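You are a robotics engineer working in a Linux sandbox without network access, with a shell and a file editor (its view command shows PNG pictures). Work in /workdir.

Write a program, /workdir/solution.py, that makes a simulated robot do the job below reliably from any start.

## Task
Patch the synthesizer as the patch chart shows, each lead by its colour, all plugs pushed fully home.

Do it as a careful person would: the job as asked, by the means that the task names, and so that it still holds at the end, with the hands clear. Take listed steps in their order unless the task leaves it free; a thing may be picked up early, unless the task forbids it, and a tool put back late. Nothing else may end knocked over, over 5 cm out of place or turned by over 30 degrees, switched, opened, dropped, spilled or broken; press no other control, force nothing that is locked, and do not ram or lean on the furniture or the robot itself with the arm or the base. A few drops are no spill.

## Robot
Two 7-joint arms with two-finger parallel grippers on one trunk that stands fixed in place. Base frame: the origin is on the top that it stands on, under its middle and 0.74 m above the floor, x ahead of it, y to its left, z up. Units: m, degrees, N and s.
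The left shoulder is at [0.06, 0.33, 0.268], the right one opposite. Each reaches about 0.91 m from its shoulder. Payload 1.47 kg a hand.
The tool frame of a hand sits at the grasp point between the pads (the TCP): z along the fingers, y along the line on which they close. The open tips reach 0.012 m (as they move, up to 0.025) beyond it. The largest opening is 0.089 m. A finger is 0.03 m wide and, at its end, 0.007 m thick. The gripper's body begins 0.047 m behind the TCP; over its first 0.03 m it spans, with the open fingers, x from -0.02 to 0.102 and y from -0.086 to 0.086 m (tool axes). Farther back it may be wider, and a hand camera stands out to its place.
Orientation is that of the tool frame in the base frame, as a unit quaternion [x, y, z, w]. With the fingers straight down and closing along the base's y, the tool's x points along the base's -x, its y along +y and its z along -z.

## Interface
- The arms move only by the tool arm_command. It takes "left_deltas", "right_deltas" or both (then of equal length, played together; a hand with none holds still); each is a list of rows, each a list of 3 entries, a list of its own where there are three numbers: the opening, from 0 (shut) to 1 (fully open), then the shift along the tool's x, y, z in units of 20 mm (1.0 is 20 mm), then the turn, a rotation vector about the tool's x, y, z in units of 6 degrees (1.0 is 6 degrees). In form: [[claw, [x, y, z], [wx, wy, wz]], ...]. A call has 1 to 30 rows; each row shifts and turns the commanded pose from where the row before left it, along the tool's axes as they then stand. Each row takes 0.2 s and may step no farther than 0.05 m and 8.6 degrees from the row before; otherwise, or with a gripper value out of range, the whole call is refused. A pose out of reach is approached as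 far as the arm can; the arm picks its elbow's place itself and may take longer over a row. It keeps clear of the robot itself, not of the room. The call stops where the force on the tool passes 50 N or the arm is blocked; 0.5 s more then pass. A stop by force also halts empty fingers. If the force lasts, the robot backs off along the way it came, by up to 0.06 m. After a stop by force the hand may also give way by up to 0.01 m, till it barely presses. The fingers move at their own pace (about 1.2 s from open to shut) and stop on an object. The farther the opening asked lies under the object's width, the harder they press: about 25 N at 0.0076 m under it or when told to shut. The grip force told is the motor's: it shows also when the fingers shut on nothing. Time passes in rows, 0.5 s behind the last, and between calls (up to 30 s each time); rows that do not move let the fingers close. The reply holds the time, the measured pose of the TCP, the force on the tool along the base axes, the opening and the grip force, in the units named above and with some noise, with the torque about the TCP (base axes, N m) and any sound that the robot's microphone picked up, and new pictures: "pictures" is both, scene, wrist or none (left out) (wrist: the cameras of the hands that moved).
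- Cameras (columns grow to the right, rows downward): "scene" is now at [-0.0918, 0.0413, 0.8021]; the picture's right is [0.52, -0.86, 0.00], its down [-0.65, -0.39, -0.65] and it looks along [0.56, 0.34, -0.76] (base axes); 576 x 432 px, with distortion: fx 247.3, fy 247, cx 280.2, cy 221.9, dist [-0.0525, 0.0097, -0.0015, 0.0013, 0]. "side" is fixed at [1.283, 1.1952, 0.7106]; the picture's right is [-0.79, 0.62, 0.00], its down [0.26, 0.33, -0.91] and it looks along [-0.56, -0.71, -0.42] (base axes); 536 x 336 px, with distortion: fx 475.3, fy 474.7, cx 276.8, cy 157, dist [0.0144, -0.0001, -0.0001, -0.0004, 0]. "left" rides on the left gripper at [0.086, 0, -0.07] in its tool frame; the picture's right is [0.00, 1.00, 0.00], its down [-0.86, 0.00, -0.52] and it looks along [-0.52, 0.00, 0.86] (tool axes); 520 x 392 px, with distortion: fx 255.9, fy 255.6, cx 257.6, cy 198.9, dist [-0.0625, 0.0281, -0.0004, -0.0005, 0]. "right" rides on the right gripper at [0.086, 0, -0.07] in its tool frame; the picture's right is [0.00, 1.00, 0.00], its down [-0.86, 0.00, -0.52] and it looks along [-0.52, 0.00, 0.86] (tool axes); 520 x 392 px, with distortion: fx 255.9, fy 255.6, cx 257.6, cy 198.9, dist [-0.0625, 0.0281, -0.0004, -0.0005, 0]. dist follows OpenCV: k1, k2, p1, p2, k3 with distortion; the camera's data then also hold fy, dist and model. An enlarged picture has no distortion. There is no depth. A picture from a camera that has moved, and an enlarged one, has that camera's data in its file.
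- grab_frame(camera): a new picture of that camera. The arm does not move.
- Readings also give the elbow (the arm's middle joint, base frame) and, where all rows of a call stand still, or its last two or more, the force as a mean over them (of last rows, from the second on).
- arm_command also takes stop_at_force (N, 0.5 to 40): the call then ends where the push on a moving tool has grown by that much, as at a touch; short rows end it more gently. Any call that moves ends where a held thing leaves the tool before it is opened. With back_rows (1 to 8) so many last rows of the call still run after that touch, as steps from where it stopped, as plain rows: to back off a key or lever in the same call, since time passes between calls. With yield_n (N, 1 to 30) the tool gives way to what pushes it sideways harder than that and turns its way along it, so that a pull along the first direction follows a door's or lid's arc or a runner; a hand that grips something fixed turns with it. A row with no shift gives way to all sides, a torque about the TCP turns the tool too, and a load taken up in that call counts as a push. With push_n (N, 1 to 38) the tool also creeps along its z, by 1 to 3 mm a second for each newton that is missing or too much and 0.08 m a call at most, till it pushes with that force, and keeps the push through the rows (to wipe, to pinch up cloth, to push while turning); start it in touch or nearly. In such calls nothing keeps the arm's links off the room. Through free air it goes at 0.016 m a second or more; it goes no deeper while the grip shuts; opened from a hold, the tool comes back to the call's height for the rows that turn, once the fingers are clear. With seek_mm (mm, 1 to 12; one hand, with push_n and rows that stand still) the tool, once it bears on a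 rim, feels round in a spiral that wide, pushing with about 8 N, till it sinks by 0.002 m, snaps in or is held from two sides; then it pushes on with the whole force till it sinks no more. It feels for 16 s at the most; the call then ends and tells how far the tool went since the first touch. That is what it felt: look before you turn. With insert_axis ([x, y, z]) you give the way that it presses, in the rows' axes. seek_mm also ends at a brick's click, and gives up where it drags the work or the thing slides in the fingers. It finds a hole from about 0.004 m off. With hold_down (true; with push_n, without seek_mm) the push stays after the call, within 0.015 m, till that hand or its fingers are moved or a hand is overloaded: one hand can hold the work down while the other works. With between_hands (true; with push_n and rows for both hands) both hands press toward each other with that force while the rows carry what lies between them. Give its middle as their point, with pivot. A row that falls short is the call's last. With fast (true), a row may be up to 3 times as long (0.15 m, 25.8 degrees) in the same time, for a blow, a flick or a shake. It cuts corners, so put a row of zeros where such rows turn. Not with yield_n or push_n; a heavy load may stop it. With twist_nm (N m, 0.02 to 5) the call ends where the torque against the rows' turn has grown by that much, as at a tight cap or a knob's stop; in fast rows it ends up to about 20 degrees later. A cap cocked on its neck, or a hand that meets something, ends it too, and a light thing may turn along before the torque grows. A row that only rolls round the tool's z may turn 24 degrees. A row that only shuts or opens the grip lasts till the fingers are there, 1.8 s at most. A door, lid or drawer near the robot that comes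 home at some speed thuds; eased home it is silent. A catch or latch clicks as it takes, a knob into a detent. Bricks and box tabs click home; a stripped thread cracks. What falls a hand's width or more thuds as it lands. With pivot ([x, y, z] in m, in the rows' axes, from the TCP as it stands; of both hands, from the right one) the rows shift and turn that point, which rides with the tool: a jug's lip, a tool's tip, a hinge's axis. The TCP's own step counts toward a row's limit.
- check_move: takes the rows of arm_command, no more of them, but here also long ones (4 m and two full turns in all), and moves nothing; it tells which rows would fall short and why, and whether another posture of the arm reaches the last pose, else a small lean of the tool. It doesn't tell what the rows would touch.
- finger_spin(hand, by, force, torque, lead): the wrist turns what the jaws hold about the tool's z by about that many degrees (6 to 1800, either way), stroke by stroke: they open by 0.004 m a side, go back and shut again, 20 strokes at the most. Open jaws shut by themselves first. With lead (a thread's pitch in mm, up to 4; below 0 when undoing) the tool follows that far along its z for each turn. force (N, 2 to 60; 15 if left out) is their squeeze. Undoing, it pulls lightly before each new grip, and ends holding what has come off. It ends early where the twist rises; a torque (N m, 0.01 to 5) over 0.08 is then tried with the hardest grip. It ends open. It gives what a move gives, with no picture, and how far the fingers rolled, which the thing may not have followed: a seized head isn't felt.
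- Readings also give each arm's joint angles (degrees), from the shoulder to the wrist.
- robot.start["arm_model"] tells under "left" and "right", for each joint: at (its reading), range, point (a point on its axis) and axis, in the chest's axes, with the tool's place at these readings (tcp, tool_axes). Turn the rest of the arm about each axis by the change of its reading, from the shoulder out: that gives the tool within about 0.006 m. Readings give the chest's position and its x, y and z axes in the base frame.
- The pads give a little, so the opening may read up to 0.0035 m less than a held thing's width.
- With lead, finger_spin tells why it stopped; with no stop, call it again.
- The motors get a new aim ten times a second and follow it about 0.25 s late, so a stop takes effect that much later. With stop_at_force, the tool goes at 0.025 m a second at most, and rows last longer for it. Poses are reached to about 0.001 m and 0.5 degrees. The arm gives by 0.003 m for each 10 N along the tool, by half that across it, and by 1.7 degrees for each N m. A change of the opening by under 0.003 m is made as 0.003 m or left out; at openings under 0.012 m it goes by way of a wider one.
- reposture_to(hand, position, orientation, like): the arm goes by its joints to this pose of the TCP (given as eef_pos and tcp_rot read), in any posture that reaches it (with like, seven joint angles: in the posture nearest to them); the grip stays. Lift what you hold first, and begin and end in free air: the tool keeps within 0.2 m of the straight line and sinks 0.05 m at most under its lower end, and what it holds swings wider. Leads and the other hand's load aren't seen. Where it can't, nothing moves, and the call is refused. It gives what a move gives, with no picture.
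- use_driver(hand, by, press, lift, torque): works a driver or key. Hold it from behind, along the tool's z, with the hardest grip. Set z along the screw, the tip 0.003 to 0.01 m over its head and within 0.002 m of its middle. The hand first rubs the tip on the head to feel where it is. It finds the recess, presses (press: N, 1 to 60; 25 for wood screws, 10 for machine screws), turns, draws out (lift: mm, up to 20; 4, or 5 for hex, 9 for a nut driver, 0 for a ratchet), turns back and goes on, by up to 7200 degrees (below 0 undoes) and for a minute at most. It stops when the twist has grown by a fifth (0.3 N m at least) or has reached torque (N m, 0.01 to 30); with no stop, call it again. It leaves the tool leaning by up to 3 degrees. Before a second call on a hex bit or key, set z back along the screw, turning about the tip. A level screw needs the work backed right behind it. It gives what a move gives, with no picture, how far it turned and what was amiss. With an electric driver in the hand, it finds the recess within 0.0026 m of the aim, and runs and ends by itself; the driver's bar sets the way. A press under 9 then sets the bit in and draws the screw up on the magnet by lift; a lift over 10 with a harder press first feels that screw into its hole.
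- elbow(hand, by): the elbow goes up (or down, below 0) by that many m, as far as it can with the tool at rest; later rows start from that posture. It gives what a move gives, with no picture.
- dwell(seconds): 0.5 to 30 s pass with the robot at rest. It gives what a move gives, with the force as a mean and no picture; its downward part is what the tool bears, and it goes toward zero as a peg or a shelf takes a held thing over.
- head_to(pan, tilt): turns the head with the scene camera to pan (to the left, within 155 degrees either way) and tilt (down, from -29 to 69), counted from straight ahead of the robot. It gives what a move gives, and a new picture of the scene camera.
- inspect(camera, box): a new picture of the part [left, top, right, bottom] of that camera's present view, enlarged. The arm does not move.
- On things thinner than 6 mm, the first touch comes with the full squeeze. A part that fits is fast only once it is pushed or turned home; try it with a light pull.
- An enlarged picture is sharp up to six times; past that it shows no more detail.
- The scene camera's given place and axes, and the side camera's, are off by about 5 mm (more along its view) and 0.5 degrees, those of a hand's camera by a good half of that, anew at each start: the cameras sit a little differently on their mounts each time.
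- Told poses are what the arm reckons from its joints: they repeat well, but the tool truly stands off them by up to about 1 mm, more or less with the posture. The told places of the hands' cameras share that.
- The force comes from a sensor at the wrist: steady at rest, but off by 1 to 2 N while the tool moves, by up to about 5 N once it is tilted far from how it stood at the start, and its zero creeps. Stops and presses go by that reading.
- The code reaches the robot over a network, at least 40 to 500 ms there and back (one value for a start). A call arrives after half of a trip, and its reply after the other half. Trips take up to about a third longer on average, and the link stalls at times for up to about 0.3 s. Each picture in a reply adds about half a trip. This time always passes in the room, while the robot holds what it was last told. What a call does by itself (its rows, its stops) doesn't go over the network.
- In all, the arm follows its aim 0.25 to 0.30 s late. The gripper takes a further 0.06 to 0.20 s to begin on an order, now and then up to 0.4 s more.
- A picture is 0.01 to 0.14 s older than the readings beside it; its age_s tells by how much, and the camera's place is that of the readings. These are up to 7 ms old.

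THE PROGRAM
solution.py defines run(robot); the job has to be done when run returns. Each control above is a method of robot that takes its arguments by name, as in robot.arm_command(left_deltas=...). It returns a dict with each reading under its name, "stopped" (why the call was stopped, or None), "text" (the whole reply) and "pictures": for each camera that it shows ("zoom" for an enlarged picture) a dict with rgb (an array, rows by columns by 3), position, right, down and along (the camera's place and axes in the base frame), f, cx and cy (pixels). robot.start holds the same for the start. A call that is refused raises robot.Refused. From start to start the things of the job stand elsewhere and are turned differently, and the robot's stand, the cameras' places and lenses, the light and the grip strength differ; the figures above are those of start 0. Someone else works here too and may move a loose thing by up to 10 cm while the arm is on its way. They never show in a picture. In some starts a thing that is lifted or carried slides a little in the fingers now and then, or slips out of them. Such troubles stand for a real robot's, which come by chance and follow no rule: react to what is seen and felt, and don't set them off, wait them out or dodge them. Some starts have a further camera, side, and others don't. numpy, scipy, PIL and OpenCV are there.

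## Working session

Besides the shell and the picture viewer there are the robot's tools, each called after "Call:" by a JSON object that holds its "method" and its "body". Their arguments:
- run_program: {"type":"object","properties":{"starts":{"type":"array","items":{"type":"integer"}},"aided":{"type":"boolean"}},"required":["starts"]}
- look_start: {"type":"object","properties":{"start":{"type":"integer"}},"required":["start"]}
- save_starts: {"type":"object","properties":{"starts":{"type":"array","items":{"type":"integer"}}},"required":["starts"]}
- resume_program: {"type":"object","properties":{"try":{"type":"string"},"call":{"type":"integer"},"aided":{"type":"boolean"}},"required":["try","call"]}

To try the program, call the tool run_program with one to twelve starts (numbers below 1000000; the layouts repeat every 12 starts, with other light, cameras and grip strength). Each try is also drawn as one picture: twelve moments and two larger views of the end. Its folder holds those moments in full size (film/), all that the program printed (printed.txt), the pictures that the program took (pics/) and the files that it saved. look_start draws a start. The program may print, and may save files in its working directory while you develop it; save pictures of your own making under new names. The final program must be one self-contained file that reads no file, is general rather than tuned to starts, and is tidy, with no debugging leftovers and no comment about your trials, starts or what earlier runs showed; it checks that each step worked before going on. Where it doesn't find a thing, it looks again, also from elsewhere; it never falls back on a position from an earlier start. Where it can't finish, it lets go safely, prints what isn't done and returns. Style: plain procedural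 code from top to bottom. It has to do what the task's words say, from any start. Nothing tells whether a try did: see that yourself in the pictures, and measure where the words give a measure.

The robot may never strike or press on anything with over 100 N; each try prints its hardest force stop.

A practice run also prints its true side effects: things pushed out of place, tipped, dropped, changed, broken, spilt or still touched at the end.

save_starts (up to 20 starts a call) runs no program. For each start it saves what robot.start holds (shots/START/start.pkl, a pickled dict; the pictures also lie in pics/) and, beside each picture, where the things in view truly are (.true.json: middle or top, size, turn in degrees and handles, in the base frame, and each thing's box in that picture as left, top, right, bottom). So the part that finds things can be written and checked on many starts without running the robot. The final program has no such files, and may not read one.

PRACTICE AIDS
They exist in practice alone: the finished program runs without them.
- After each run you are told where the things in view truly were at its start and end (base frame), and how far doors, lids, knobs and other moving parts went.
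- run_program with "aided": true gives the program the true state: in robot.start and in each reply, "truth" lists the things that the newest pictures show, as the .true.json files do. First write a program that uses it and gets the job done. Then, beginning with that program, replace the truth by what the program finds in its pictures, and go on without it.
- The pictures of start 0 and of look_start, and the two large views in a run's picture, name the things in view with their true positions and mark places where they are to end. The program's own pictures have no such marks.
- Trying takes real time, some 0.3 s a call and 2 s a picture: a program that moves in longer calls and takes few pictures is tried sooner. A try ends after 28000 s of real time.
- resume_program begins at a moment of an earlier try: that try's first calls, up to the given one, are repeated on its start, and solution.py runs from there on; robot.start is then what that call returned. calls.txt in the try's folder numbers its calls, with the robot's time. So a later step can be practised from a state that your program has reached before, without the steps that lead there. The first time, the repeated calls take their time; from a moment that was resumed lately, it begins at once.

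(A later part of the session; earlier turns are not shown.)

```bash
cd /workdir && cat src/a_head.py src/b_arm.py src/c_move.py
```

```text
"""Patch the synthesizer as its patch chart shows.

A hand camera reads the chart and finds the jacks. Each lead is then taken
plug by plug: one hand sets the plug in its jack and pushes it home while the
other one braces the synthesizer from behind. Lengths are in metres, angles in
degrees and forces in newtons.
"""
import cv2
import numpy as np
from scipy.ndimage import gaussian_filter1d
from scipy.optimize import least_squares
from scipy.spatial.transform import Rotation

HANDS = ("left", "right")
SIDE = {"left": 1.0, "right": -1.0}
OTHER = {"left": "right", "right": "left"}
UP = np.array([0.0, 0.0, 1.0])
STILL = [0.0, 0.0, 0.0]

# The hand.
FULL_OPENING = 0.089
FINGER_TIP = 0.025
FINGER_THICKNESS = 0.007
FINGER_CORNER = (0.015, 0.0444, 0.0101)
LEAST_CLEARANCE = 0.016

# The synthesizer. Places on it are given along the row of jacks, out from the panel and up.
JACKS = 14
PITCH = 0.034
JACK_HEIGHT = 0.048
CASE_DEPTH = 0.110
KNOB_HEIGHT = 0.098
KNOB_ROWS = (-0.045, -0.085)
MAT_HEIGHT = 0.012

# The chart, from the middle of its row of dots.
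DOT_HEIGHT = 0.19
CHART_MARGIN = 0.2
CHART_WIDTH = 0.42
CHART_SLOPE = (0.135, -0.267)
CHART_TOP = (-0.036, 0.077)

# A plug, along its axis from the middle of its barrel; the cable leaves on the plus side.
BARREL_RADIUS = 0.0068
BARREL_ENDS = (-0.0129, 0.01245)
SLEEVE_RADII = (0.0045, 0.003)
SLEEVE_END = 0.0224
CABLE_RADIUS = 0.002
COLLAR = -0.0155
PIN_TIP = -0.0455
LYING_HEIGHTS = (0.007, MAT_HEIGHT + 0.007)

# The grip on a plug: the opening before and after it, and the TCP behind and above the barrel's middle.
GRIP_OPENING = 0.027
RELEASE_OPENING = 0.021
GRIP_BACK = 0.0055
GRIP_DEPTH = 0.020

# A lead that hangs by one plug: how far behind the TCP the other one hangs, and the way that lays it down
# stretched out, as distances from the place where that plug comes to lie and heights of the TCP.
HANG_BEHIND = 0.07
LAYING_WAY = ((-0.03, 0.44), (-0.03, 0.39), (0.12, 0.30), (0.22, 0.18))
CARRY_HEIGHT = 0.155

# For each colour: its range of hues, the channel that is strong in it, the one that is weak, and
# by what share of the brightness they differ at least.
COLOURS = {"red": (-20, 12, 0, 1, 0.46), "orange": (12, 32, 0, 1, 0.37), "yellow": (33, 65, 1, 2, 0.36),
           "green": (80, 170, 1, 0, 0.20), "blue": (195, 248, 2, 0, 0.30), "purple": (252, 330, 2, 1, 0.20)}

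# What is known so far: the last readings, the arms, the chart, the panel and the leads.
S = {}


class Setback(Exception):
    """A step did not work out and has to be tried anew."""


# ---------------------------------------------------------------- arm geometry

def unit(v):
    return np.asarray(v, float) / np.linalg.norm(v)


def wrap(angle):
    return (angle + 180.0) % 360.0 - 180.0


def heading(v):
    return float(np.degrees(np.arctan2(v[1], v[0])))


def level(yaw):
    return np.array([np.cos(np.radians(yaw)), np.sin(np.radians(yaw)), 0.0])


def turn(vector):
    """The matrix of a rotation vector given in degrees."""
    return cv2.Rodrigues(np.radians(np.asarray(vector, float)))[0]


def turn_between(start, end):
    """The rotation vector, in degrees and in the axes of start, that leads to end."""
    return Rotation.from_matrix(start.T @ end).as_rotvec(degrees=True)


def tool_down(yaw, tilt=0.0, roll=0.0):
    """Fingers down, the camera's side toward yaw; tilt swings them away from it, roll to its left."""
    return turn([0, 0, yaw]) @ np.diag([1.0, -1.0, -1.0]) @ turn([0, -tilt, 0]) @ turn([roll, 0, 0])


def load_arm(start, hand):
    model = start["arm_model"][hand]
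    chest = np.array(start["chest position"])
    return {"at": np.array(model["at"]), "range": np.array(model["range"]),
            "points": np.array(model["point"]) + chest,
            "axes": np.array([unit(a) for a in model["axis"]]),
            "tcp": np.array(model["tcp"]) + chest,
            "tool": Rotation.from_matrix(np.array(model["tool_axes"]).T).as_matrix(),
            "flipped": model["at"][0] < -30.0}


def forward(hand, joints):
    """The tool's place and axes, and a point on and the direction of each joint's axis."""
    arm = S["arms"][hand]
    R, shift, points, axes = np.eye(3), np.zeros(3), [], []
    for point, axis, angle in zip(arm["points"], arm["axes"], joints - arm["at"]):
        points.append(R @ point + shift)
        axes.append(R @ axis)
        step = turn(axis * angle)
        shift = shift + R @ (point - step @ point)
        R = R @ step
    return R @ arm["tcp"] + shift, R @ arm["tool"], np.array(points), np.array(axes)


def settle(hand, joints, p, R, first=0):
    """Joint angles for a pose by least motion of the joints from `first` on, or None."""
    joints = np.array(joints, float)
    for _ in range(25):
        here, now, points, axes = forward(hand, joints)
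        error = np.r_[p - here, 0.3 * Rotation.from_matrix(R @ now.T).as_rotvec()]
        if np.abs(error).max() < 2e-4:
            return joints
        J = np.vstack([np.cross(axes, here - points).T, 0.3 * axes.T])[:, first:]
        step = np.degrees(J.T @ np.linalg.solve(J @ J.T + 2e-5 * np.eye(6), error))
        joints[first:] += step / max(1.0, np.abs(step).max() / 20.0)
    return None


def within_range(hand, joints):
    arm = S["arms"][hand]
    margins = np.minimum(joints - arm["range"][:, 0], arm["range"][:, 1] - joints)
    return bool(margins.min() > 6.0 and 40.0 < joints[3] < (163.0 if arm["flipped"] else 180.0))


def follow(hand, joints, p, R):
    """The posture that straight rows from a posture to a pose end in, or None."""
    start, turned = forward(hand, joints)[:2]
    vector = turn_between(turned, R)
    steps = int(1 + max(np.linalg.norm(p - start) / 0.04, np.linalg.norm(vector) / 12.0))
    for share in np.arange(1, steps + 1) / steps:
        joints = settle(hand, joints, start + (p - start) * share, turned @ turn(vector * share))
        if joints is None or not within_range(hand, joints):
            return None
    return joints


def postures(hand, p, R, folding=True):
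    """Elbow-up postures for a pose, the most usual first; near the shoulder the wrist may fold under."""
    arm = S["arms"][hand]
    offset = p - 0.25 * R[:, 2] - arm["points"][0]
    bearing = -SIDE[hand] * heading(offset)
    if np.linalg.norm(offset) > 0.72:
        return
    seeds = [(10.0, 105.0, 0.0, 60.0)]
    if np.linalg.norm(offset) < 0.36:
        seeds = [(-20.0, 155.0, -20.0, 35.0), (-5.0, 155.0, 160.0, -25.0), (-5.0, 155.0, -160.0, -25.0)]
    for lean, elbow, twist, wrist in seeds[:3 if folding else 1]:
        for shoulder in (50.0, 42.0, 60.0, 34.0, 70.0, 82.0, 100.0):
            joints = np.array([shoulder, lean, bearing - shoulder, elbow, twist, wrist, 0.0])
            joints[6] = SIDE[hand] * wrap(heading(R[:, 0]) - heading(forward(hand, joints)[1][:, 0]))
            joints = settle(hand, joints, p, R, first=1)
            if joints is None:
                continue
            if arm["flipped"]:
                joints[:3] = joints[0] - 180.0, -joints[1], joints[2] + 180.0
            joints[[2, 4, 6]] = wrap(joints[[2, 4, 6]])
            if within_range(hand, joints) and forward(hand, joints)[2][3][2] > 0.33:
                yield joints


def arm_balls(hand, joints):
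    """Rows of x, y, z and radius that roughly fill the arm and the hand's body."""
    p, R, points, axes = forward(hand, joints)
    upper, bulge = -SIDE[hand] * axes[2], -SIDE[hand] * axes[1]
    balls = [np.r_[points[1] + upper * s, 0.053] for s in (0.06, 0.11, 0.16, 0.22, 0.28)]
    balls += [np.r_[points[1] + bulge * b + upper * s, 0.066]
              for b, s in ((0.09, 0.0), (0.09, 0.05), (0.09, 0.105), (0.045, 0.13))]
    balls += [np.r_[points[3] + (points[5] - points[3]) * s, 0.065] for s in (0, 0.25, 0.5, 0.75, 1)]
    balls += [np.r_[p - R[:, 2] * s, r] for s, r in ((0.085, 0.042), (0.14, 0.042), (0.22, 0.052))]
    balls.append(np.r_[p + R @ [0.086, 0.0, -0.07], 0.025])
    return np.array(balls)


def clearance(hand, joints):
    """How far a posture keeps from the chart and from the other arm."""
    balls = arm_balls(hand, joints)
    others = arm_balls(OTHER[hand], joints_now(OTHER[hand]))
    gaps = np.linalg.norm(balls[:, None, :3] - others[:, :3], axis=2) - balls[:, 3:] - others[:, 3]
    if "chart" not in S:
        return float(gaps.min())
    corner, across, slope = S["chart"]
    away = balls[:, :3] - corner
    for side in (across, slope):
        away -= np.clip(away @ side / (side @ side), 0, 1)[:, None] * side
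    return float(min(gaps.min(), (np.linalg.norm(away, axis=1) - balls[:, 3]).min()))


def way_clearance(hand, start, end):
    """How far a swing between two postures keeps from the chart, the other arm and the knobs."""
    steps = [start + (end - start) * share for share in np.linspace(0.1, 1.0, 10)]
    return min(min(clearance(hand, joints), forward(hand, joints)[0][2] - 0.125) for joints in steps)


def detour(hand, start, end):
    """The postures to swing through; where it is tight, the wrist turns earlier or later than the arm."""
    best, widest = [end], way_clearance(hand, start, end)
    for arm, wrist in ((0.5, 1.0), (0.3, 0.8), (0.0, 0.7), (0.8, 0.3), (1.0, 0.5), (0.5, 0.0), (0.0, 1.0), (1.0, 0.0)):
        if widest > 0.008:
            break
        between = start + (end - start) * np.repeat([arm, wrist], [4, 3])
        clear = min(way_clearance(hand, start, between), way_clearance(hand, between, end))
        if clear > widest + 0.004:
            best, widest = [between, end], clear
    log("swing", hand, widest, len(best))  #DEV
    return best


def best_posture(hand, p, R, onward=None, folding=True):
    """A posture for a pose that keeps well clear, also at a pose that it goes on to in a line; or None."""
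    best, widest = None, LEAST_CLEARANCE
    for joints in postures(hand, np.asarray(p, float), R, folding):
        last = joints if onward is None else follow(hand, joints, *onward)
        clear = 0.0 if last is None else min(clearance(hand, joints), clearance(hand, last))
        if clear > 0.03:
            return joints
        if clear > widest:
            best, widest = joints, clear
    return best


def leaning_posture(hand, p, yaw, leans=(0.0, 15.0, 30.0, 45.0)):
    """A posture for a place with the fingers down, or swung outward no more than it takes; or None."""
    hinge = unit(np.cross(p - S["arms"][hand]["points"][0], UP))
    for lean in leans:
        joints = best_posture(hand, p, turn(hinge * lean) @ tool_down(yaw))
        if joints is not None:
            return joints
    return None


# ---------------------------------------------------------------- moving

def call(control, **arguments):
    reply = getattr(S["robot"], control)(**arguments)
    if "left_eef_pos" in reply:
        S["now"] = reply
    trace(control, arguments, reply)  #DEV
    return reply


def pose(hand):
    return (np.array(S["now"][hand + "_eef_pos"]),
            Rotation.from_quat(S["now"][hand + "_tcp_rot"]).as_matrix())


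def joints_now(hand):
    return np.array(S["now"][hand + "_joint angles"])


def force(hand):
    return np.array(S["now"][hand + "_contact_force"])


def torque(hand):
    return np.array(S["now"][hand + "_wrist_torque"])


def grip_width(hand):
    return S["now"][hand + "_grip_width"]


def row(hand, shift=STILL, spin=STILL):
    """One row from a shift in metres and a turn in degrees, both in the tool's axes."""
    return [S["claw"][hand], [float(v) / 0.02 for v in shift], [float(v) / 6.0 for v in spin]]


def play(hand, rows, **options):
    for first in range(0, len(rows), 30):
        reply = call("arm_command", **{hand + "_deltas": rows[first:first + 30]}, **options)
        if reply["stopped"]:
            break
    return reply


def set_grip(hand, width):
    S["claw"][hand] = float(width) / FULL_OPENING
    return play(hand, [row(hand)])


def glide(hand, p, R=None, step=0.04, **options):
    """Move the tool along a straight line."""
    here, now = pose(hand)
    vector = np.zeros(3) if R is None else turn_between(now, R)
    count = int(1 + max(np.linalg.norm(p - here) / step, np.linalg.norm(vector) / 8.0))
    rows = []
    for _ in range(count):
        rows.append(row(hand, now.T @ (p - here) / count, vector / count))
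        now = now @ turn(vector / count)
    return play(hand, rows, **options)


def line_up(hand, p, R):
    """Move to a pose close by and take out what is left of the error."""
    glide(hand, p, R, step=0.01)
    for _ in range(2):
        miss = pose(hand)[0] - p
        if np.linalg.norm(miss) > 0.0007:
            glide(hand, p + 0.35 * miss, R)


def rise(hand, height):
    here = pose(hand)[0]
    if here[2] < height - 0.005:
        glide(hand, np.array([here[0], here[1], height]))


def swing(hand, joints):
    """Go to a posture by the joints; both ends have to be in free air."""
    if joints is None:
        raise Setback(f"a place is out of the {hand} arm's reach")
    for posture in detour(hand, joints_now(hand), joints):
        p, R = forward(hand, posture)[:2]
        try:
            call("reposture_to", hand=hand, position=[float(v) for v in p],
                 orientation=[float(v) for v in Rotation.from_matrix(R).as_quat()],
                 like=[float(v) for v in posture])
        except S["robot"].Refused as refusal:
            raise Setback(f"the {hand} arm finds no way: {refusal}")
        if np.linalg.norm(pose(hand)[0] - p) > 0.01:
            raise Setback(f"the {hand} arm did not get there")


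def go(hand, p, R):
    swing(hand, best_posture(hand, p, R))


def park(hand):
    joints = S["arms"][hand]["rest"]
    if np.abs(joints_now(hand) - joints).max() > 10.0:
        rise(hand, 0.17)
        swing(hand, joints)


def wake(robot):
    S.clear()
    S.update(robot=robot, now=robot.start, claw={hand: 1.0 for hand in HANDS}, home={}, unsure={}, tried=[],
             held=None, brace=None,
             offset={camera: np.zeros(3) for camera in HANDS + ("scene",)},
             arms={hand: load_arm(robot.start, hand) for hand in HANDS})
    for hand in HANDS:
        place = np.array([0.42, 0.46 * SIDE[hand], 0.30])
        S["arms"][hand]["rest"] = next(postures(hand, place, tool_down(0.0)))
```

```bash
cd /workdir && cat src/d_cam.py src/e_chart.py src/f_panel.py src/g_plugs.py
```

```text
# ---------------------------------------------------------------- cameras

def mounted(camera, view):
    """A view with its camera's place put right."""
    return dict(view, position=np.array(view["position"]) + optics(view)[2].T @ S["offset"][camera])


def photo(camera):
    return mounted(camera, call("grab_frame", camera=camera)["pictures"][camera])


def enlarged(camera, box):
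    return mounted(camera, call("inspect", camera=camera, box=[int(v) for v in box])["pictures"]["zoom"])


def close_up(camera, view, points, margin=10):
    """An enlarged picture of what a camera's present view shows round some places."""
    height, width = view["rgb"].shape[:2]
    pixels = project(view, np.array(points))
    low, high = pixels.min(axis=0) - margin, pixels.max(axis=0) + margin
    size = np.array([width, height]) * np.clip(((high - low) / [width, height]).max(), 1 / 6, 1)
    corner = np.clip((low + high - size) / 2, 0, [width, height] - size)
    return enlarged(camera, np.r_[corner, corner + size])


def from_tool(view, p, R):
    """A view with its camera given in a tool's frame."""
    return dict(view, position=(view["position"] - p) @ R, **{name: view[name] @ R for name in ("right", "down", "along")})


def optics(view):
    matrix = np.array([[view["f"], 0, view["cx"]], [0, view.get("fy", view["f"]), view["cy"]], [0, 0, 1.0]])
    axes = np.array([view["right"], view["down"], view["along"]], float)
    return matrix, np.array(view.get("dist", np.zeros(5)), float), axes


def project(view, points):
    """The pixels of places; those behind or far beside the camera fall outside the picture."""
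    matrix, (k1, k2, p1, p2, k3), axes = optics(view)
    seen = (points - view["position"]) @ axes.T
    depth = np.maximum(seen[..., 2], 1e-4)
    x, y = np.clip(seen[..., 0] / depth, -2, 2), np.clip(seen[..., 1] / depth, -2, 2)
    r = x * x + y * y
    gain = 1 + r * (k1 + r * (k2 + r * k3))
    u = x * gain + 2 * p1 * x * y + p2 * (r + 2 * x * x)
    v = y * gain + p1 * (r + 2 * y * y) + 2 * p2 * x * y
    return np.stack([u * matrix[0, 0] + matrix[0, 2], v * matrix[1, 1] + matrix[1, 2]], axis=-1)


def rays(view, pixels):
    matrix, dist, axes = optics(view)
    flat = cv2.undistortPoints(np.array(pixels, float).reshape(-1, 1, 2), matrix, dist).reshape(-1, 2)
    ways = np.c_[flat, np.ones(len(flat))] @ axes
    return ways / np.linalg.norm(ways, axis=1, keepdims=True)


def at_height(view, pixels, height):
    ways = rays(view, pixels)
    return view["position"] + ways * ((height - view["position"][2]) / ways[:, 2:])


def sample(view, image, points, outside=0):
    """The values of an image of a view at a two-dimensional array of places."""
    pixels = project(view, points).astype(np.float32)
    return cv2.remap(image, pixels[..., 0], pixels[..., 1], cv2.INTER_LINEAR,
                     borderMode=cv2.BORDER_CONSTANT, borderValue=outside)


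def grid(origin, across, along, us, vs):
    return origin + np.asarray(us)[None, :, None] * across + np.asarray(vs)[:, None, None] * along


def grey(view):
    return cv2.cvtColor(view["rgb"], cv2.COLOR_RGB2GRAY).astype(np.float32)


def morph(image, how, width, height=None):
    if height is None:
        return cv2.morphologyEx(image, how, cv2.getStructuringElement(cv2.MORPH_ELLIPSE, (width, width)))
    return cv2.morphologyEx(image, how, np.ones((height, width), np.uint8))


def outlines(mask):
    found = cv2.findContours(mask.astype(np.uint8), cv2.RETR_EXTERNAL, cv2.CHAIN_APPROX_NONE)[0]
    return sorted(found, key=cv2.contourArea, reverse=True)


# ---------------------------------------------------------------- colours and the chart

def purity(view, colour):
    """How strongly each pixel shows a colour, counted from the least that will do."""
    if "smooth" not in view:
        view["smooth"] = cv2.GaussianBlur(view["rgb"].astype(np.float32), (0, 0), 0.8)
        view["hue"], view["saturation"], view["value"] = cv2.split(cv2.cvtColor(view["smooth"], cv2.COLOR_RGB2HSV))
    low, high, strong, weak, least = COLOURS[colour]
    share = (view["smooth"][..., strong] - view["smooth"][..., weak]) / (view["value"] + 12.0)
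    return np.where((view["hue"] - low) % 360 < high - low, share, 0) - np.float32(least)


def richness(view, colour):
    """A measure of a colour that, unlike its purity, mixes evenly along an edge."""
    if colour not in view:
        _, _, strong, weak, least = COLOURS[colour]
        rgb = view["rgb"].astype(np.float32)
        view[colour] = cv2.GaussianBlur(rgb[..., strong] * (1 - 0.6 * least) - rgb[..., weak], (0, 0), 1.0)
    return view[colour]


def patches(view, mask, height, thinnest, thickest):
    """The places, at a height, in the core of each part of a mask whose half width lies in a range."""
    rows, columns = mask.shape
    corners = rays(view, [[0, 0], [columns, 0], [0, rows], [columns, rows]])
    dip = cv2.resize(np.float32(-corners[:, 2] / (corners @ view["along"])).reshape(2, 2), (256, 256))
    dip = cv2.resize(dip[64:192, 64:192], (columns, rows))
    pixel = (view["position"][2] - height) / np.maximum(dip, 0.05) / view["f"]
    thickness = cv2.distanceTransform(mask.astype(np.uint8), cv2.DIST_L2, 5) * pixel
    found = []
    for core in outlines(thickness > thinnest)[:20]:
        inside = cv2.drawContours(np.zeros(mask.shape, np.uint8), [core], -1, 1, -1)
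        if thickness[inside > 0].max() < thickest:
            found.append(at_height(view, np.argwhere(inside)[:, ::-1], height))
    return found


def chart_dots(view):
    """The colour and place of each dot on the chart's dark drawing of the panel."""
    pale = view["rgb"].min(axis=2).astype(np.float32)
    white = np.percentile(pale, 97)
    ring = np.array([level(a) * [0.016, 0.012, 0.0] for a in range(0, 360, 20)])
    dots = []
    for colour in COLOURS:
        for core in patches(view, purity(view, colour) > 0, DOT_HEIGHT, 0.003, 0.009):
            place = core.mean(axis=0)
            around = (place + ring)[None]
            if np.mean(sample(view, view["value"], around, 255) < 0.5 * white) > 0.45:
                dots.append((colour, place))
    return dots


def best_line(places, width):
    """Which places lie on the line that passes most of them, and its middle and its direction to the left."""
    lines = [np.abs(np.cross(places - a, unit(b - a))[:, 2]) < width
             for i, a in enumerate(places) for b in places[:i] if np.linalg.norm(b - a) > 0]
    chosen = max(lines, key=np.sum)
    middle = places[chosen].mean(axis=0)
    along = np.linalg.svd(places[chosen] - middle)[2][0]
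    return chosen, middle, along * np.sign(along[1])


def read_chart(view):
    """The jacks of each colour, counted from 0 at the reader's left, and where the chart stands; or None."""
    dots = chart_dots(view)
    if len(dots) < 4:
        return None
    chosen, middle, along = best_line(np.array([place for _, place in dots]), 0.004)
    out = np.cross(along, UP)
    steps = np.arange(-0.4, 0.4, 0.001)
    pale = view["rgb"].min(axis=2).astype(np.float32)
    profile = sample(view, pale, grid(middle, along, out, steps, [0.0]))
    paper = steps[morph(profile, cv2.MORPH_OPEN, 5, 1)[0] > 0.5 * np.percentile(pale, 97)]
    if not (paper < 0).any() or not (paper > 0).any():
        return None
    first, last = paper[paper < 0].max(), paper[paper > 0].min()
    middle = middle + along * (first + last) / 2
    pitch = (last - first) / (JACKS + 2 * CHART_MARGIN)
    chart = {}
    for (colour, place), on_line in zip(dots, chosen):
        number = (place - middle) @ along / pitch + (JACKS - 1) / 2
        if on_line and -0.5 < number < JACKS - 0.5:
            if abs(number - round(number)) > 0.3:
                return None
            chart.setdefault(colour, set()).add(int(round(number)))
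    if set(chart) != set(COLOURS) or any(len(jacks) != 2 for jacks in chart.values()):
        return None
    top = middle - along * CHART_WIDTH / 2 + out * CHART_TOP[0] + UP * CHART_TOP[1]
    log("chart", last - first, top, [round(float((p - middle) @ along / pitch + 6.5), 2) for (_, p), c in zip(dots, chosen) if c])  #DEV
    return ({colour: sorted(jacks) for colour, jacks in chart.items()},
            (top, along * CHART_WIDTH, out * CHART_SLOPE[0] + UP * CHART_SLOPE[1]))


# ---------------------------------------------------------------- finding the synthesizer

def on_panel(along, out, height, panel=None):
    """A place given from the first jack along the row, out from the panel and up from the table."""
    origin, yaw = panel or S["panel"]
    return origin + along * level(yaw + 90.0) + out * level(yaw) + height * UP


def from_panel(place):
    origin, yaw = S["panel"]
    return (place - origin) @ np.array([level(yaw + 90.0), level(yaw), UP]).T


def row_ends(panel):
    return on_panel(np.array([[0.0], [(JACKS - 1) * PITCH]]), 0.0, 0.0, panel)[:, :2]


def find_case(view):
    """The panel's place and yaw from the two rows of pale knobs on top of the case, or None."""
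    cell, count = PITCH / 17, 620
    steps = (np.arange(count) - count / 2) * cell
    centre = np.array([0.42, 0.0, KNOB_HEIGHT])
    places = grid(centre, level(90.0), level(0.0), steps, steps)
    pale = sample(view, view["rgb"].min(axis=2).astype(np.float32), places, 255)
    bright = cv2.GaussianBlur(sample(view, view["rgb"].max(axis=2).astype(np.float32), places, 255), (0, 0), 1.0)
    ring = np.zeros((19, 19), np.float32)
    cv2.circle(ring, (9, 9), 8, 1.0, 2)
    around = cv2.filter2D(bright, -1, ring / ring.sum())
    knobs = np.clip(cv2.GaussianBlur(pale, (0, 0), 1.6) / (around + 12.0) - 1.0, 0.0, 0.5).astype(np.float32)
    gap = round((KNOB_ROWS[0] - KNOB_ROWS[1]) / cell)
    best = (0.0,)
    for yaw in np.arange(-45.0, 45.1, 1.0):
        turned = cv2.warpAffine(knobs, cv2.getRotationMatrix2D((count / 2, count / 2), -yaw, 1.0), (count, count))
        pairs = turned[gap:] + turned[:-gap]
        score = sum(pairs[:, 17 * k:count - 17 * (JACKS - 1 - k)] for k in range(JACKS))
        out, along = np.unravel_index(np.argmax(score), score.shape)
        if score[out, along] > best[0]:
            rivals = score[out, max(along - 19, 0):along + 20].copy()
            rivals[max(min(along, 19) - 8, 0):min(along, 19) + 9] = 0.0
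            best = (score[out, along], rivals.max(), yaw, steps[along], steps[out] - KNOB_ROWS[1])
    log("case", np.array(best))  #DEV
    if best[0] < 4.0 or best[0] - best[1] < 0.2:
        return None
    return on_panel(best[3], best[4], -KNOB_HEIGHT, (centre, best[2])), float(best[2])


def nut_picture(cell):
    """What the pale nut round a jack's dark hole looks like."""
    half = round(0.009 / cell)
    along, up = np.meshgrid(*[np.arange(-half, half + 1) * cell] * 2)
    radius = np.hypot(along, up)
    return cv2.GaussianBlur(np.float32((radius > 0.0039) & (radius < 0.0064)), (0, 0), 0.0005 / cell)


def jack_sightings(view, panel):
    """The number and pixel of each empty jack that a view shows near where it is expected."""
    cell = 0.0003
    nut = nut_picture(cell)
    steps = np.arange(-80, 81) * cell
    image = grey(view)
    rows, columns = image.shape
    found = {}
    for jack in range(-1, JACKS + 1):
        expected = on_panel(jack * PITCH, 0.0, JACK_HEIGHT, panel)
        pixel = project(view, expected)
        if jack not in S["home"] and 0 < pixel[0] < columns and 0 < pixel[1] < rows:
            places = grid(expected, level(panel[1] + 90.0), UP, steps, steps)
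            match = cv2.matchTemplate(sample(view, image, places), nut, cv2.TM_CCOEFF_NORMED)
            _, likeness, _, (column, line) = cv2.minMaxLoc(match)
            if likeness > 0.72:
                found[jack] = project(view, places[line + len(nut) // 2, column + len(nut) // 2])
    return found


def fit_panel(view, panel, doubt, fewest=1):
    """The panel's place and yaw from the jacks in a view and an earlier guess, good to some doubt; or None."""
    found = jack_sightings(view, panel)
    if len(found) < fewest:
        return None
    jacks, pixels = np.array(list(found)), np.array(list(found.values()))
    pixel = np.linalg.norm(on_panel(jacks.mean() * PITCH, 0.0, JACK_HEIGHT, panel) - view["position"]) / view["f"]

    def misses(guess):
        places = on_panel(jacks[:, None] * PITCH, 0.0, JACK_HEIGHT, (guess[:3], guess[3]))
        return (project(view, places) - pixels) * pixel

    def cost(guess):
        moved = row_ends((guess[:3], guess[3])) - row_ends(panel)
        return np.r_[misses(guess).ravel() / 0.0003, moved.ravel() / doubt, guess[2] / (doubt / 3)]

    fitted = np.r_[panel[0], panel[1]]
    for loss in ("soft_l1", "cauchy"):
        fitted = least_squares(cost, fitted, loss=loss, x_scale=[0.001, 0.001, 0.001, 0.3]).x
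    good = np.linalg.norm(misses(fitted), axis=1) < 0.001
    log("panel", fitted, [(int(j), *np.round(m * 1e3, 1).tolist()) for j, m in zip(jacks, misses(fitted))])  #DEV
    if good.sum() < max(fewest, 0.5 * len(found)) or abs(fitted[2]) > 0.009:
        return None
    miscount = int(JACKS in jacks[good]) - int(-1 in jacks[good]) if good.sum() > 3 else 0
    return fitted[:3] + miscount * PITCH * level(fitted[3] + 90.0), float(fitted[3])


# ---------------------------------------------------------------- finding plugs

def camera_offset(view, p, R):
    """How far a hand's camera sits off its told place, in its own axes, from the open fingers' tips; or None."""
    cell = 0.00015
    wide, inner, depth = FINGER_CORNER
    across, along = np.meshgrid(np.arange(-40, 71) * cell, np.arange(-55, 26) * cell)
    finger = np.float32((along > 0) | (across > FINGER_THICKNESS) | (across < 0.54 * along))
    steps = np.arange(-150, 151) * cell
    image = np.minimum(grey(view), 0.6 * np.percentile(grey(view), 70))
    matrix, target = np.zeros((3, 3)), np.zeros(3)
    for side in (1.0, -1.0):
        corner = p + R @ [wide, side * inner, depth]
        places = grid(corner, side * R[:, 1], R[:, 2], steps, steps)
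        _, likeness, _, (column, line) = cv2.minMaxLoc(
            cv2.matchTemplate(sample(view, image, places), finger, cv2.TM_CCOEFF_NORMED))
        log("finger", likeness)  #DEV
        if likeness < 0.74:
            return None
        way = unit(places[line + 55, column + 40] - view["position"])
        matrix += np.eye(3) - np.outer(way, way)
        target += (np.eye(3) - np.outer(way, way)) @ corner
    offset = optics(view)[2] @ (np.linalg.solve(matrix, target) - view["position"])
    return offset if np.linalg.norm(offset) < 0.015 else None


def colour_edges(view, centre, axis, sides):
    """Places round a plug where its colour ends as seen from a camera, and the way out of the colour at each."""
    toward = view["position"] - centre
    side = unit(np.cross(axis, toward))
    near = np.cross(side, axis)
    arc = np.array([near * np.cos(angle) + side * np.sin(angle) for angle in np.linspace(-0.6, 0.6, 5)])
    behind = toward @ axis > 0
    length = np.linspace(-0.009, 0.009, 7)[:, None] * axis
    parts = [(arc * BARREL_RADIUS + axis * BARREL_ENDS[0], -axis),
             (arc * (SLEEVE_RADII[0] if behind else BARREL_RADIUS) + axis * BARREL_ENDS[1], axis),
             (arc[1:4] * (CABLE_RADIUS if behind else SLEEVE_RADII[1]) + axis * SLEEVE_END, -axis)]
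    if sides:
        parts += [(length + side * BARREL_RADIUS, side), (length - side * BARREL_RADIUS, -side)]
    return (centre + np.vstack([places for places, _ in parts]),
            np.vstack([np.tile(way, (len(places), 1)) for places, way in parts]))


def trace_edges(view, colour, places, ways, reach):
    """The pixels where the colour falls off fastest near a plug's edges, their directions and that fall."""
    steps = np.linspace(-reach, reach, 41)
    size = np.linalg.norm(places[0] - view["position"]) / view["f"]
    profiles = sample(view, richness(view, colour), places[:, None] + ways[:, None] * steps[:, None], np.nan)
    blur = max(size, 0.0002) / (steps[1] - steps[0])
    falls = np.nan_to_num(-gaussian_filter1d(profiles, blur, axis=1, order=1, mode="nearest")) * blur
    peaks = np.maximum(falls - 0.7 * falls.max(axis=1, keepdims=True), 0) + 1e-9
    peaks *= np.abs(steps - steps[falls.argmax(axis=1)][:, None]) <= 2 * blur * (steps[1] - steps[0])
    found = places + ways * (peaks @ steps / peaks.sum(axis=1))[:, None]
    pixels = project(view, found)
    outward = project(view, found + 0.001 * ways) - pixels
    return pixels, outward * size / (np.linalg.norm(outward, axis=1, keepdims=True) + 1e-9), falls.max(axis=1)


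def fit_plug(plug, views, doubts, sides=True):
    """A plug's place and direction from its edges; the doubts are those of its given y, z, yaw and pitch."""
    def axis_of(guess):
        return level(guess[3]) * np.cos(np.radians(guess[4])) + UP * np.sin(np.radians(guess[4]))

    def misses(guess):
        drawn = [project(view, colour_edges(view, guess[:3], axis_of(guess), sides)[0]) for view in views]
        return ((np.vstack(drawn) - pixels) * ways).sum(axis=1)

    def cost(guess):
        return np.r_[misses(guess) * clear / grain, (guess - first)[1:] / doubts]

    first = fitted = np.r_[plug["centre"], heading(plug["axis"]), np.degrees(np.arcsin(plug["axis"][2]))]
    grain = max(0.0002, 0.3 * np.linalg.norm(plug["centre"] - views[0]["position"]) / views[0]["f"])
    for reach in (0.005, 0.003, 0.0015):
        traced = [trace_edges(view, plug["colour"], *colour_edges(view, fitted[:3], axis_of(fitted), sides),
                              reach + grain) for view in views]
        pixels, ways, falls = [np.concatenate(part) for part in zip(*traced)]
        clear = falls > 1.5
        fitted = least_squares(cost, fitted, loss="soft_l1" if reach > 0.002 else "cauchy", max_nfev=12,
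                               x_scale=[0.001, 0.001, 0.001, 3.0, 3.0]).x
    return dict(plug, centre=fitted[:3], axis=axis_of(fitted),
                misses=misses(fitted) * clear,  #DEV
                match=float(np.mean(clear & (np.abs(misses(fitted)) < 3 * grain))))


def plug_pattern(view, pure, centre, axes):
    """For each direction, how well a view shows a black sleeve and a cable that way and a bare pin the other."""
    def along(image, distances, aside=0.0):
        sides = np.cross(UP, axes)[:, None] * aside
        return sample(view, image, centre + axes[:, None] * np.array(distances)[:, None] + sides, np.nan)

    beside = np.fmax(*[along(view["value"], [0.019], aside)[:, 0] for aside in (-0.009, 0.009)])
    sleeve = along(view["value"], [0.017, 0.019, 0.021]).min(axis=1) / (beside + 1.0)
    pin = along(view["saturation"], [-0.021, -0.026, -0.031, -0.036]).mean(axis=1)
    cable = np.max([along(pure, [0.028, 0.032], aside).max(axis=1) for aside in (-0.002, 0.0, 0.002)], axis=0)
    barrel = along(pure, [-0.008, 0.008]).min(axis=1)
    return np.nan_to_num(np.clip((0.9 - sleeve) / 0.45, 0, 1) + 0.5 * np.clip((0.55 - pin) / 0.25, 0, 1)
                         + 0.5 * np.clip(1.0 + cable / 0.12, 0, 1) + 0.5 * np.clip(1.0 + barrel / 0.12, 0, 1))


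def behind_chart(view, place):
    corner, across, slope = S["chart"]
    a, b, share = np.linalg.solve(np.c_[across, slope, view["position"] - place], view["position"] - corner)
    return -0.03 < a < 1.03 and -0.03 < b < 1.03 and 0 < share < 1.1


def barrel_places(view, mask, height):
    """Places where a barrel's middle may be; a patch as large as two plugs that touch gives several."""
    places = []
    for core in patches(view, morph(np.uint8(mask), cv2.MORPH_CLOSE, 3), height, 0.0042, 0.017):
        places.append(core.mean(axis=0))
        cells = np.unique(np.round(core[:, :2] / 0.003), axis=0) * 0.003
        if 30 < len(cells) < 110:
            places += list(np.c_[cells, np.full(len(cells), height)])
    return places


def plugs_in(view, colour, height):
    """The plugs of a colour that a view shows, if they lie at about that height; the clearest first."""
    pure = purity(view, colour)
    axes = np.array([level(yaw) for yaw in range(0, 360, 5)])
    rough = []
    for margin in (-0.05, 0.0, 0.05, 0.11):
        for centre in barrel_places(view, pure > margin, height):
            pattern = plug_pattern(view, pure, centre, axes)
            pattern = (pattern + np.roll(pattern, 1) + np.roll(pattern, -1)) / 3
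            if pattern.max() > 1.8 and not behind_chart(view, centre):
                near = (pattern > pattern.max() - 0.15) & (axes @ axes[pattern.argmax()] > 0.8)
                rough.append({"colour": colour, "centre": centre, "axis": unit(axes[near].sum(axis=0)),
                              "likeness": pattern.max()})
    found = [fit_plug(plug, [view], (1.0, 0.0002, 5.0, 1.0)) for plug in distinct(rough)]
    found = [dict(plug, likeness=plug["likeness"] + plug["match"]) for plug in found]
    return distinct([plug for plug in found if plug["likeness"] > 2.7])


def distinct(plugs):
    """The clearest sighting of each plug."""
    kept = []
    for plug in sorted(plugs, key=lambda plug: -plug["likeness"]):
        if all(np.linalg.norm(plug["centre"] - other["centre"]) > 0.011 for other in kept):
            kept.append(plug)
    return kept
```

```bash
cd /workdir && cat src/h_survey.py src/i_plan.py
```

```text
# ---------------------------------------------------------------- looking round

def look_from(hand, place, yaw):
    swing(hand, leaning_posture(hand, np.array(place, float), yaw))
    return photo(hand)


def find_synthesizer(scene):
    return find_case(close_up("scene", scene, [[x, y, 0.0] for x in (0.3, 0.7) for y in (-0.4, 0.45)]))


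def learn_chart():
    """Read the chart with a hand's camera, from other places if need be."""
    for hand, aside, tilt in (("left", 0.14, 22.0), ("right", 0.14, 22.0), ("left", 0.10, 28.0), ("right", 0.18, 16.0)):
        go(hand, (0.364, aside * SIDE[hand], 0.447), tool_down(0.0, tilt))
        view = photo(hand)
        dots = np.array([place for _, place in chart_dots(view)])
        reading = None
        if len(dots) > 3:
            _, middle, along = best_line(dots, 0.004)
            reading = read_chart(close_up(hand, view, [middle + 0.26 * along, middle - 0.26 * along]))
        park(hand)
        if reading:
            S["jacks"], S["chart"] = reading
            return
    raise Setback("the chart could not be read")


def learn_camera(hand):
    """Find how a hand's camera sits from its open fingers, held over the bare table."""
    set_grip(hand, FULL_OPENING)
    for x, y in ((0.64, 0.36), (0.60, 0.48), (0.52, 0.60)):
        go(hand, (x, y * SIDE[hand], 0.16), tool_down(0.0))
        offset = camera_offset(enlarged(hand, [90, 135, 430, 391]), *pose(hand))
        log("offset", hand, offset)  #DEV
        if offset is not None:
            S["offset"][hand] = S["offset"][hand] + offset
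            return


def learn_panel():
    """Find the synthesizer from afar, then its jacks from close by, and set the scene camera right by them."""
    for pan, tilt in ((0.0, 58.0), (8.0, 54.0), (-8.0, 62.0)):
        for hand in HANDS:
            park(hand)
        scene = call("head_to", pan=pan, tilt=tilt)["pictures"]["scene"]
        rough = find_synthesizer(scene)
        if rough is None:
            continue
        for hand in HANDS:
            view = look_from(hand, on_panel(0.22 + 0.1 * SIDE[hand], 0.12, 0.2, rough), rough[1])
            park(hand)
            for out in (0.0, 0.012, -0.012, 0.024, -0.024):
                panel = fit_panel(view, (on_panel(0.0, out, 0.0, rough), rough[1]), 0.02, 5)
                if panel is not None:
                    set_panel(fit_panel(view, panel, 0.02, 5) or panel)
                    shift = (row_ends(S["panel"]) - row_ends(rough)).mean(axis=0)
                    S["offset"]["scene"] = optics(scene)[2] @ np.r_[shift, 0.0]
                    S["case"] = rough[0] + np.r_[shift, 0.0], rough[1]
                    return
    raise Setback("the synthesizer's jacks were not found")


def set_panel(panel, doubt=0.002):
    S["panel"], S["doubt"] = (panel[0] * [1.0, 1.0, 0.0], panel[1]), doubt


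def sight_panel(hand):
    """A view from a hand near the panel; the empty jacks in it tell anew where the panel is."""
    view = photo(hand)
    panel = fit_panel(view, S["panel"], S["doubt"])
    if panel is not None:
        set_panel(panel)
    return view


def follow_case(scene):
    """Notice if the synthesizer has been moved."""
    case = find_synthesizer(scene)
    if case is not None:
        if np.abs(row_ends(case) - row_ends(S["case"])).max() > 0.007:
            log("SYNTH MOVED", case, S["case"])  #DEV
            set_panel(case, 0.006)
        S["case"] = case


def note_clutter(views):
    """The places in front of the panel where each colour lies."""
    along, out = level(S["panel"][1] + 90.0), level(S["panel"][1])
    places = grid(on_panel(0.0, 0.0, MAT_HEIGHT + 0.003), along, out,
                  np.arange(-0.12, 0.56, 0.002), np.arange(0.03, 0.22, 0.002))
    S["clutter"] = {colour: places[np.any([sample(view, purity(view, colour), places, -1) > 0 for view in views], axis=0)]
                    for colour in COLOURS}


def clutter(place, colour):
    """How much of the other leads lies round a place; a cable right under it counts about one."""
    others = np.vstack([places for name, places in S["clutter"].items() if name != colour])
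    return float(np.exp(-((others - place)[:, :2] ** 2).sum(axis=1) / 0.025 ** 2).sum() / 45.0)


def is_loose(plug, view):
    """Whether a sighting lies on the table, and neither in a jack nor on the case."""
    way = unit(plug["centre"] - view["position"])
    for jack, colour in S["home"].items():
        barrel = on_panel(jack * PITCH, -COLLAR, JACK_HEIGHT)
        if colour == plug["colour"] and np.linalg.norm(np.cross(barrel - view["position"], way)) < 0.016:
            return False
    along, out, _ = from_panel(plug["centre"])
    x, y, _ = plug["centre"]
    return 0.1 < x < 0.74 and abs(y) < 0.8 and not (-0.04 < along < JACKS * PITCH and -CASE_DEPTH < out < 0.0)


def loose_plugs(views, colour):
    return distinct([plug for view in views for plug in plugs_in(view, colour, np.mean(LYING_HEIGHTS))
                     if is_loose(plug, view)])[:len(open_jacks(colour))]


def open_jacks(colour):
    return [jack for jack in S["jacks"][colour] if jack not in S["home"]]


def survey():
    """With both arms out of the way, the loose plugs of each lead that is not patched yet."""
    for hand in HANDS:
        park(hand)
    scene = photo("scene")
    follow_case(scene)
    views = [close_up("scene", scene, [on_panel(along, out, 0.02) for along in span for out in (0.0, 0.24)])
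             for span in ((-0.1, 0.25), (0.2, 0.55))]
    note_clutter(views)
    views += [photo(hand) for hand in HANDS]
    loose = {colour: loose_plugs(views, colour) for colour in COLOURS if open_jacks(colour)}
    for colour, plugs in loose.items():  #DEV
        log("loose", colour, [(*np.round(from_panel(p["centre"])[:2], 3).tolist(), round(wrap(heading(p["axis"]) - S["panel"][1])), round(float(p["likeness"]), 1)) for p in plugs])  #DEV
    return loose


def search(colour):
    """Look for a lead's loose plugs with the hands' cameras, all over the table."""
    found = []
    for x, y, z, yaw in ((0.56, 0.08, 0.2, 0.0), (0.56, 0.24, 0.2, 0.0), (0.56, 0.42, 0.28, 0.0), (0.45, 0.6, 0.32, 60.0),
                         (0.33, 0.55, 0.3, 90.0), (0.4, 0.18, 0.3, 60.0)):
        for hand in HANDS:
            joints = leaning_posture(hand, np.array([x, y * SIDE[hand], z]), yaw * SIDE[hand])
            if joints is not None:
                swing(hand, joints)
                found = distinct(found + loose_plugs([photo(hand)], colour))
                park(hand)
            if any(plug["likeness"] > 3.1 and not tries(plug) for plug in found):
                return found
    return found


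# ---------------------------------------------------------------- planning

def tries(plug, hand=None):
    """How often a plug has been gone for in vain where it lies now."""
    return sum(colour == plug["colour"] and hand in (None, user) and np.linalg.norm(place - plug["centre"]) < 0.015
               for colour, user, place in S["tried"])


def next_lead(loose):
    """A lead that is begun; else a short and near one whose loop will cover no loose plugs."""
    def cost(colour):
        first, last = np.array(S["jacks"][colour]) * PITCH
        others = [from_panel(plug["centre"]) for name, plugs in loose.items() if name != colour for plug in plugs]
        covered = sum(first - 0.03 < along < last + 0.03 and 0.0 < out < 0.22 for along, out, _ in others)
        way = min([abs(from_panel(plug["centre"])[0] - (first + last) / 2) for plug in loose[colour]], default=1.0)
        vain = min([tries(plug) for plug in loose[colour]], default=1)
        return 10.0 * len(open_jacks(colour)) + 2.0 * covered + 5.0 * (last - first) + 2.5 * way + 4.0 * vain

    return min(loose, key=cost)


def grip_pose(plug, tilt=0.0):
    """Where the tool takes a lying plug, with the cable on the camera's side."""
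    R = tool_down(heading(plug["axis"]), tilt)
    lowest = -(R @ [FINGER_CORNER[0], 0.0, FINGER_TIP])[2]
    return plug["centre"] + GRIP_BACK * plug["axis"] + (GRIP_DEPTH + lowest - FINGER_TIP) * UP, R


def grip_posture(hand, plug, tilt=0.0):
    """A posture well above a plug, and a little aside, from which the hand can come down on it; or None."""
    p, R = grip_pose(plug, tilt)
    outward = (p - S["arms"][hand]["points"][0]) * [1.0, 1.0, 0.0]
    aside = R[:, 1] * np.sign(R[:, 1] @ outward) * np.sign(0.45 - np.linalg.norm(outward))
    return best_posture(hand, p + 0.035 * aside + 0.115 * UP, R, (p, R))


def level_pose(tip, yaw, roll=0.0):
    """The tool's pose that holds its plug, or one gripped as usual, level and with the tip at a place."""
    centre, axis = np.array([-GRIP_BACK, 0.0, GRIP_DEPTH]), np.array([1.0, 0.0, 0.0])
    if S["held"]:
        centre, axis = S["held"]["centre"], S["held"]["axis"]
    R = tool_down(yaw, 0.0, roll) @ turn([0.0, np.clip(np.degrees(np.arcsin(axis[2])), -20.0, 30.0), 0.0])
    return tip - R @ (centre + PIN_TIP * axis), R


def jack_pose(jack, roll, out):
    """The tool's pose that sets a plug's tip some way out from a jack."""
    return level_pose(on_panel(jack * PITCH, out, JACK_HEIGHT), S["panel"][1], roll)


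def jack_posture(hand, jack):
    """The least roll with which a hand reaches a jack and its posture above that jack, or None."""
    for roll in -SIDE[hand] * np.array([0.0, 10.0, 18.0]):
        p, R = jack_pose(jack, roll, 0.012)
        joints = best_posture(hand, np.r_[p[:2], CARRY_HEIGHT], R, (p, R))
        if joints is not None:
            return roll, joints
    return None


def brace_posture(hand, jack):
    """A pose behind the case, as nearly behind a jack as the arms allow, and the posture above it."""
    R = tool_down(S["panel"][1] - 90.0 * SIDE[hand], -35.0)
    folded = None
    for aside in SIDE[hand] * np.array([0.0, 0.03, -0.03, 0.06, -0.06, 0.1, 0.14]):
        along = np.clip(jack * PITCH + aside, 0.0, (JACKS - 1) * PITCH)
        p = on_panel(along + 0.02 * SIDE[hand], -CASE_DEPTH - 0.027, 0.08)
        joints = best_posture(hand, p + 0.11 * UP, R, (p, R), folding=False)
        if joints is not None and (folded is None or abs(aside) < 0.07):
            return p, R, joints
        joints = best_posture(hand, p + 0.11 * UP, R, (p, R))
        if joints is not None and folded is None:
            folded = p, R, joints
    return folded


def bend(plug, plugs):
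    """To which side of a plug, along the row of jacks once it faces the panel, the rest of its lead lies."""
    for other in plugs:
        if other is not plug:
            return float(np.sign(np.cross(plug["axis"], other["centre"] - plug["centre"])[2]))
    return 0.0


def choose_job(plugs):
    """Which hand takes which plug toward which jack, and along which way it lays the lead if that is needed."""
    jobs = []
    colour = plugs[0]["colour"]
    jacks = open_jacks(colour)
    for hand in HANDS:
        tilts = [next((tilt for tilt in (0.0, 15.0, 27.0) if grip_posture(hand, plug, tilt) is not None), None)
                 for plug in plugs]
        for jack in jacks if any(tilt is not None for tilt in tilts) else []:
            reach = jack_posture(hand, jack)
            spot = choose_spot(colour, hand, jack) if len(jacks) == 2 else (0.0, None)
            for plug, tilt in zip(plugs, tilts):
                if tilt is not None and spot is not None:
                    crossed = bend(plug, plugs) * (np.mean(jacks) - jack) < 0
                    cost = (3.0 * tries(plug, hand) + 2.0 * tries(plug) + clutter(plug["centre"], colour)
                            + 2.0 * max(3.3 - plug["likeness"], 0.0) - SIDE[hand] * plug["centre"][1] + 0.15 * tilt
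                            + (0.05 * abs(reach[0]) if reach else 7.0) + 0.7 * crossed + spot[0])
                    jobs.append((cost, {"hand": hand, "plug": plug, "tilt": tilt, "jack": jack, "way": spot[1]}))
    if not jobs:
        raise Setback(f"the {colour} plug is out of reach")
    return min(jobs, key=lambda job: job[0])[1]


def can_patch(plug, jack):
    return any(grip_posture(hand, plug) is not None and jack_posture(hand, jack) for hand in HANDS)


def choose_spot(colour, hand, jack):
    """How good the best place is to lay a lead's second plug while the first goes to a jack, and the way; or None."""
    other, yaw = sum(S["jacks"][colour]) - jack, S["panel"][1]
    spots = []
    for along in np.arange(-0.04, JACKS * PITCH + 0.01, 0.02):
        distance = jack * PITCH - along
        for out in (0.10, 0.13):
            if 0.09 < abs(distance) < 0.28:
                crowd = sum(clutter(on_panel(along + aside, out, 0.0), colour) for aside in (-0.03, 0.0, 0.03))
                crossed = distance * (jack - other) < 0
                spots.append((crowd + 4.0 * abs(abs(distance) - 0.22) + 0.6 * crossed, along, out, np.sign(distance)))
    for cost, along, out, toward in sorted(spots)[:12]:
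        way = [on_panel(along + toward * onward, out - HANG_BEHIND, height) for onward, height in LAYING_WAY]
        laid = {"centre": on_panel(along, out, LYING_HEIGHTS[1]), "axis": toward * level(yaw + 90.0)}
        if all(leaning_posture(hand, place, yaw, (0.0, 15.0)) is not None for place in way) and can_patch(laid, other):
            log("spot", colour, hand, jack, along, out, cost)  #DEV
            return cost, way
    return None
```

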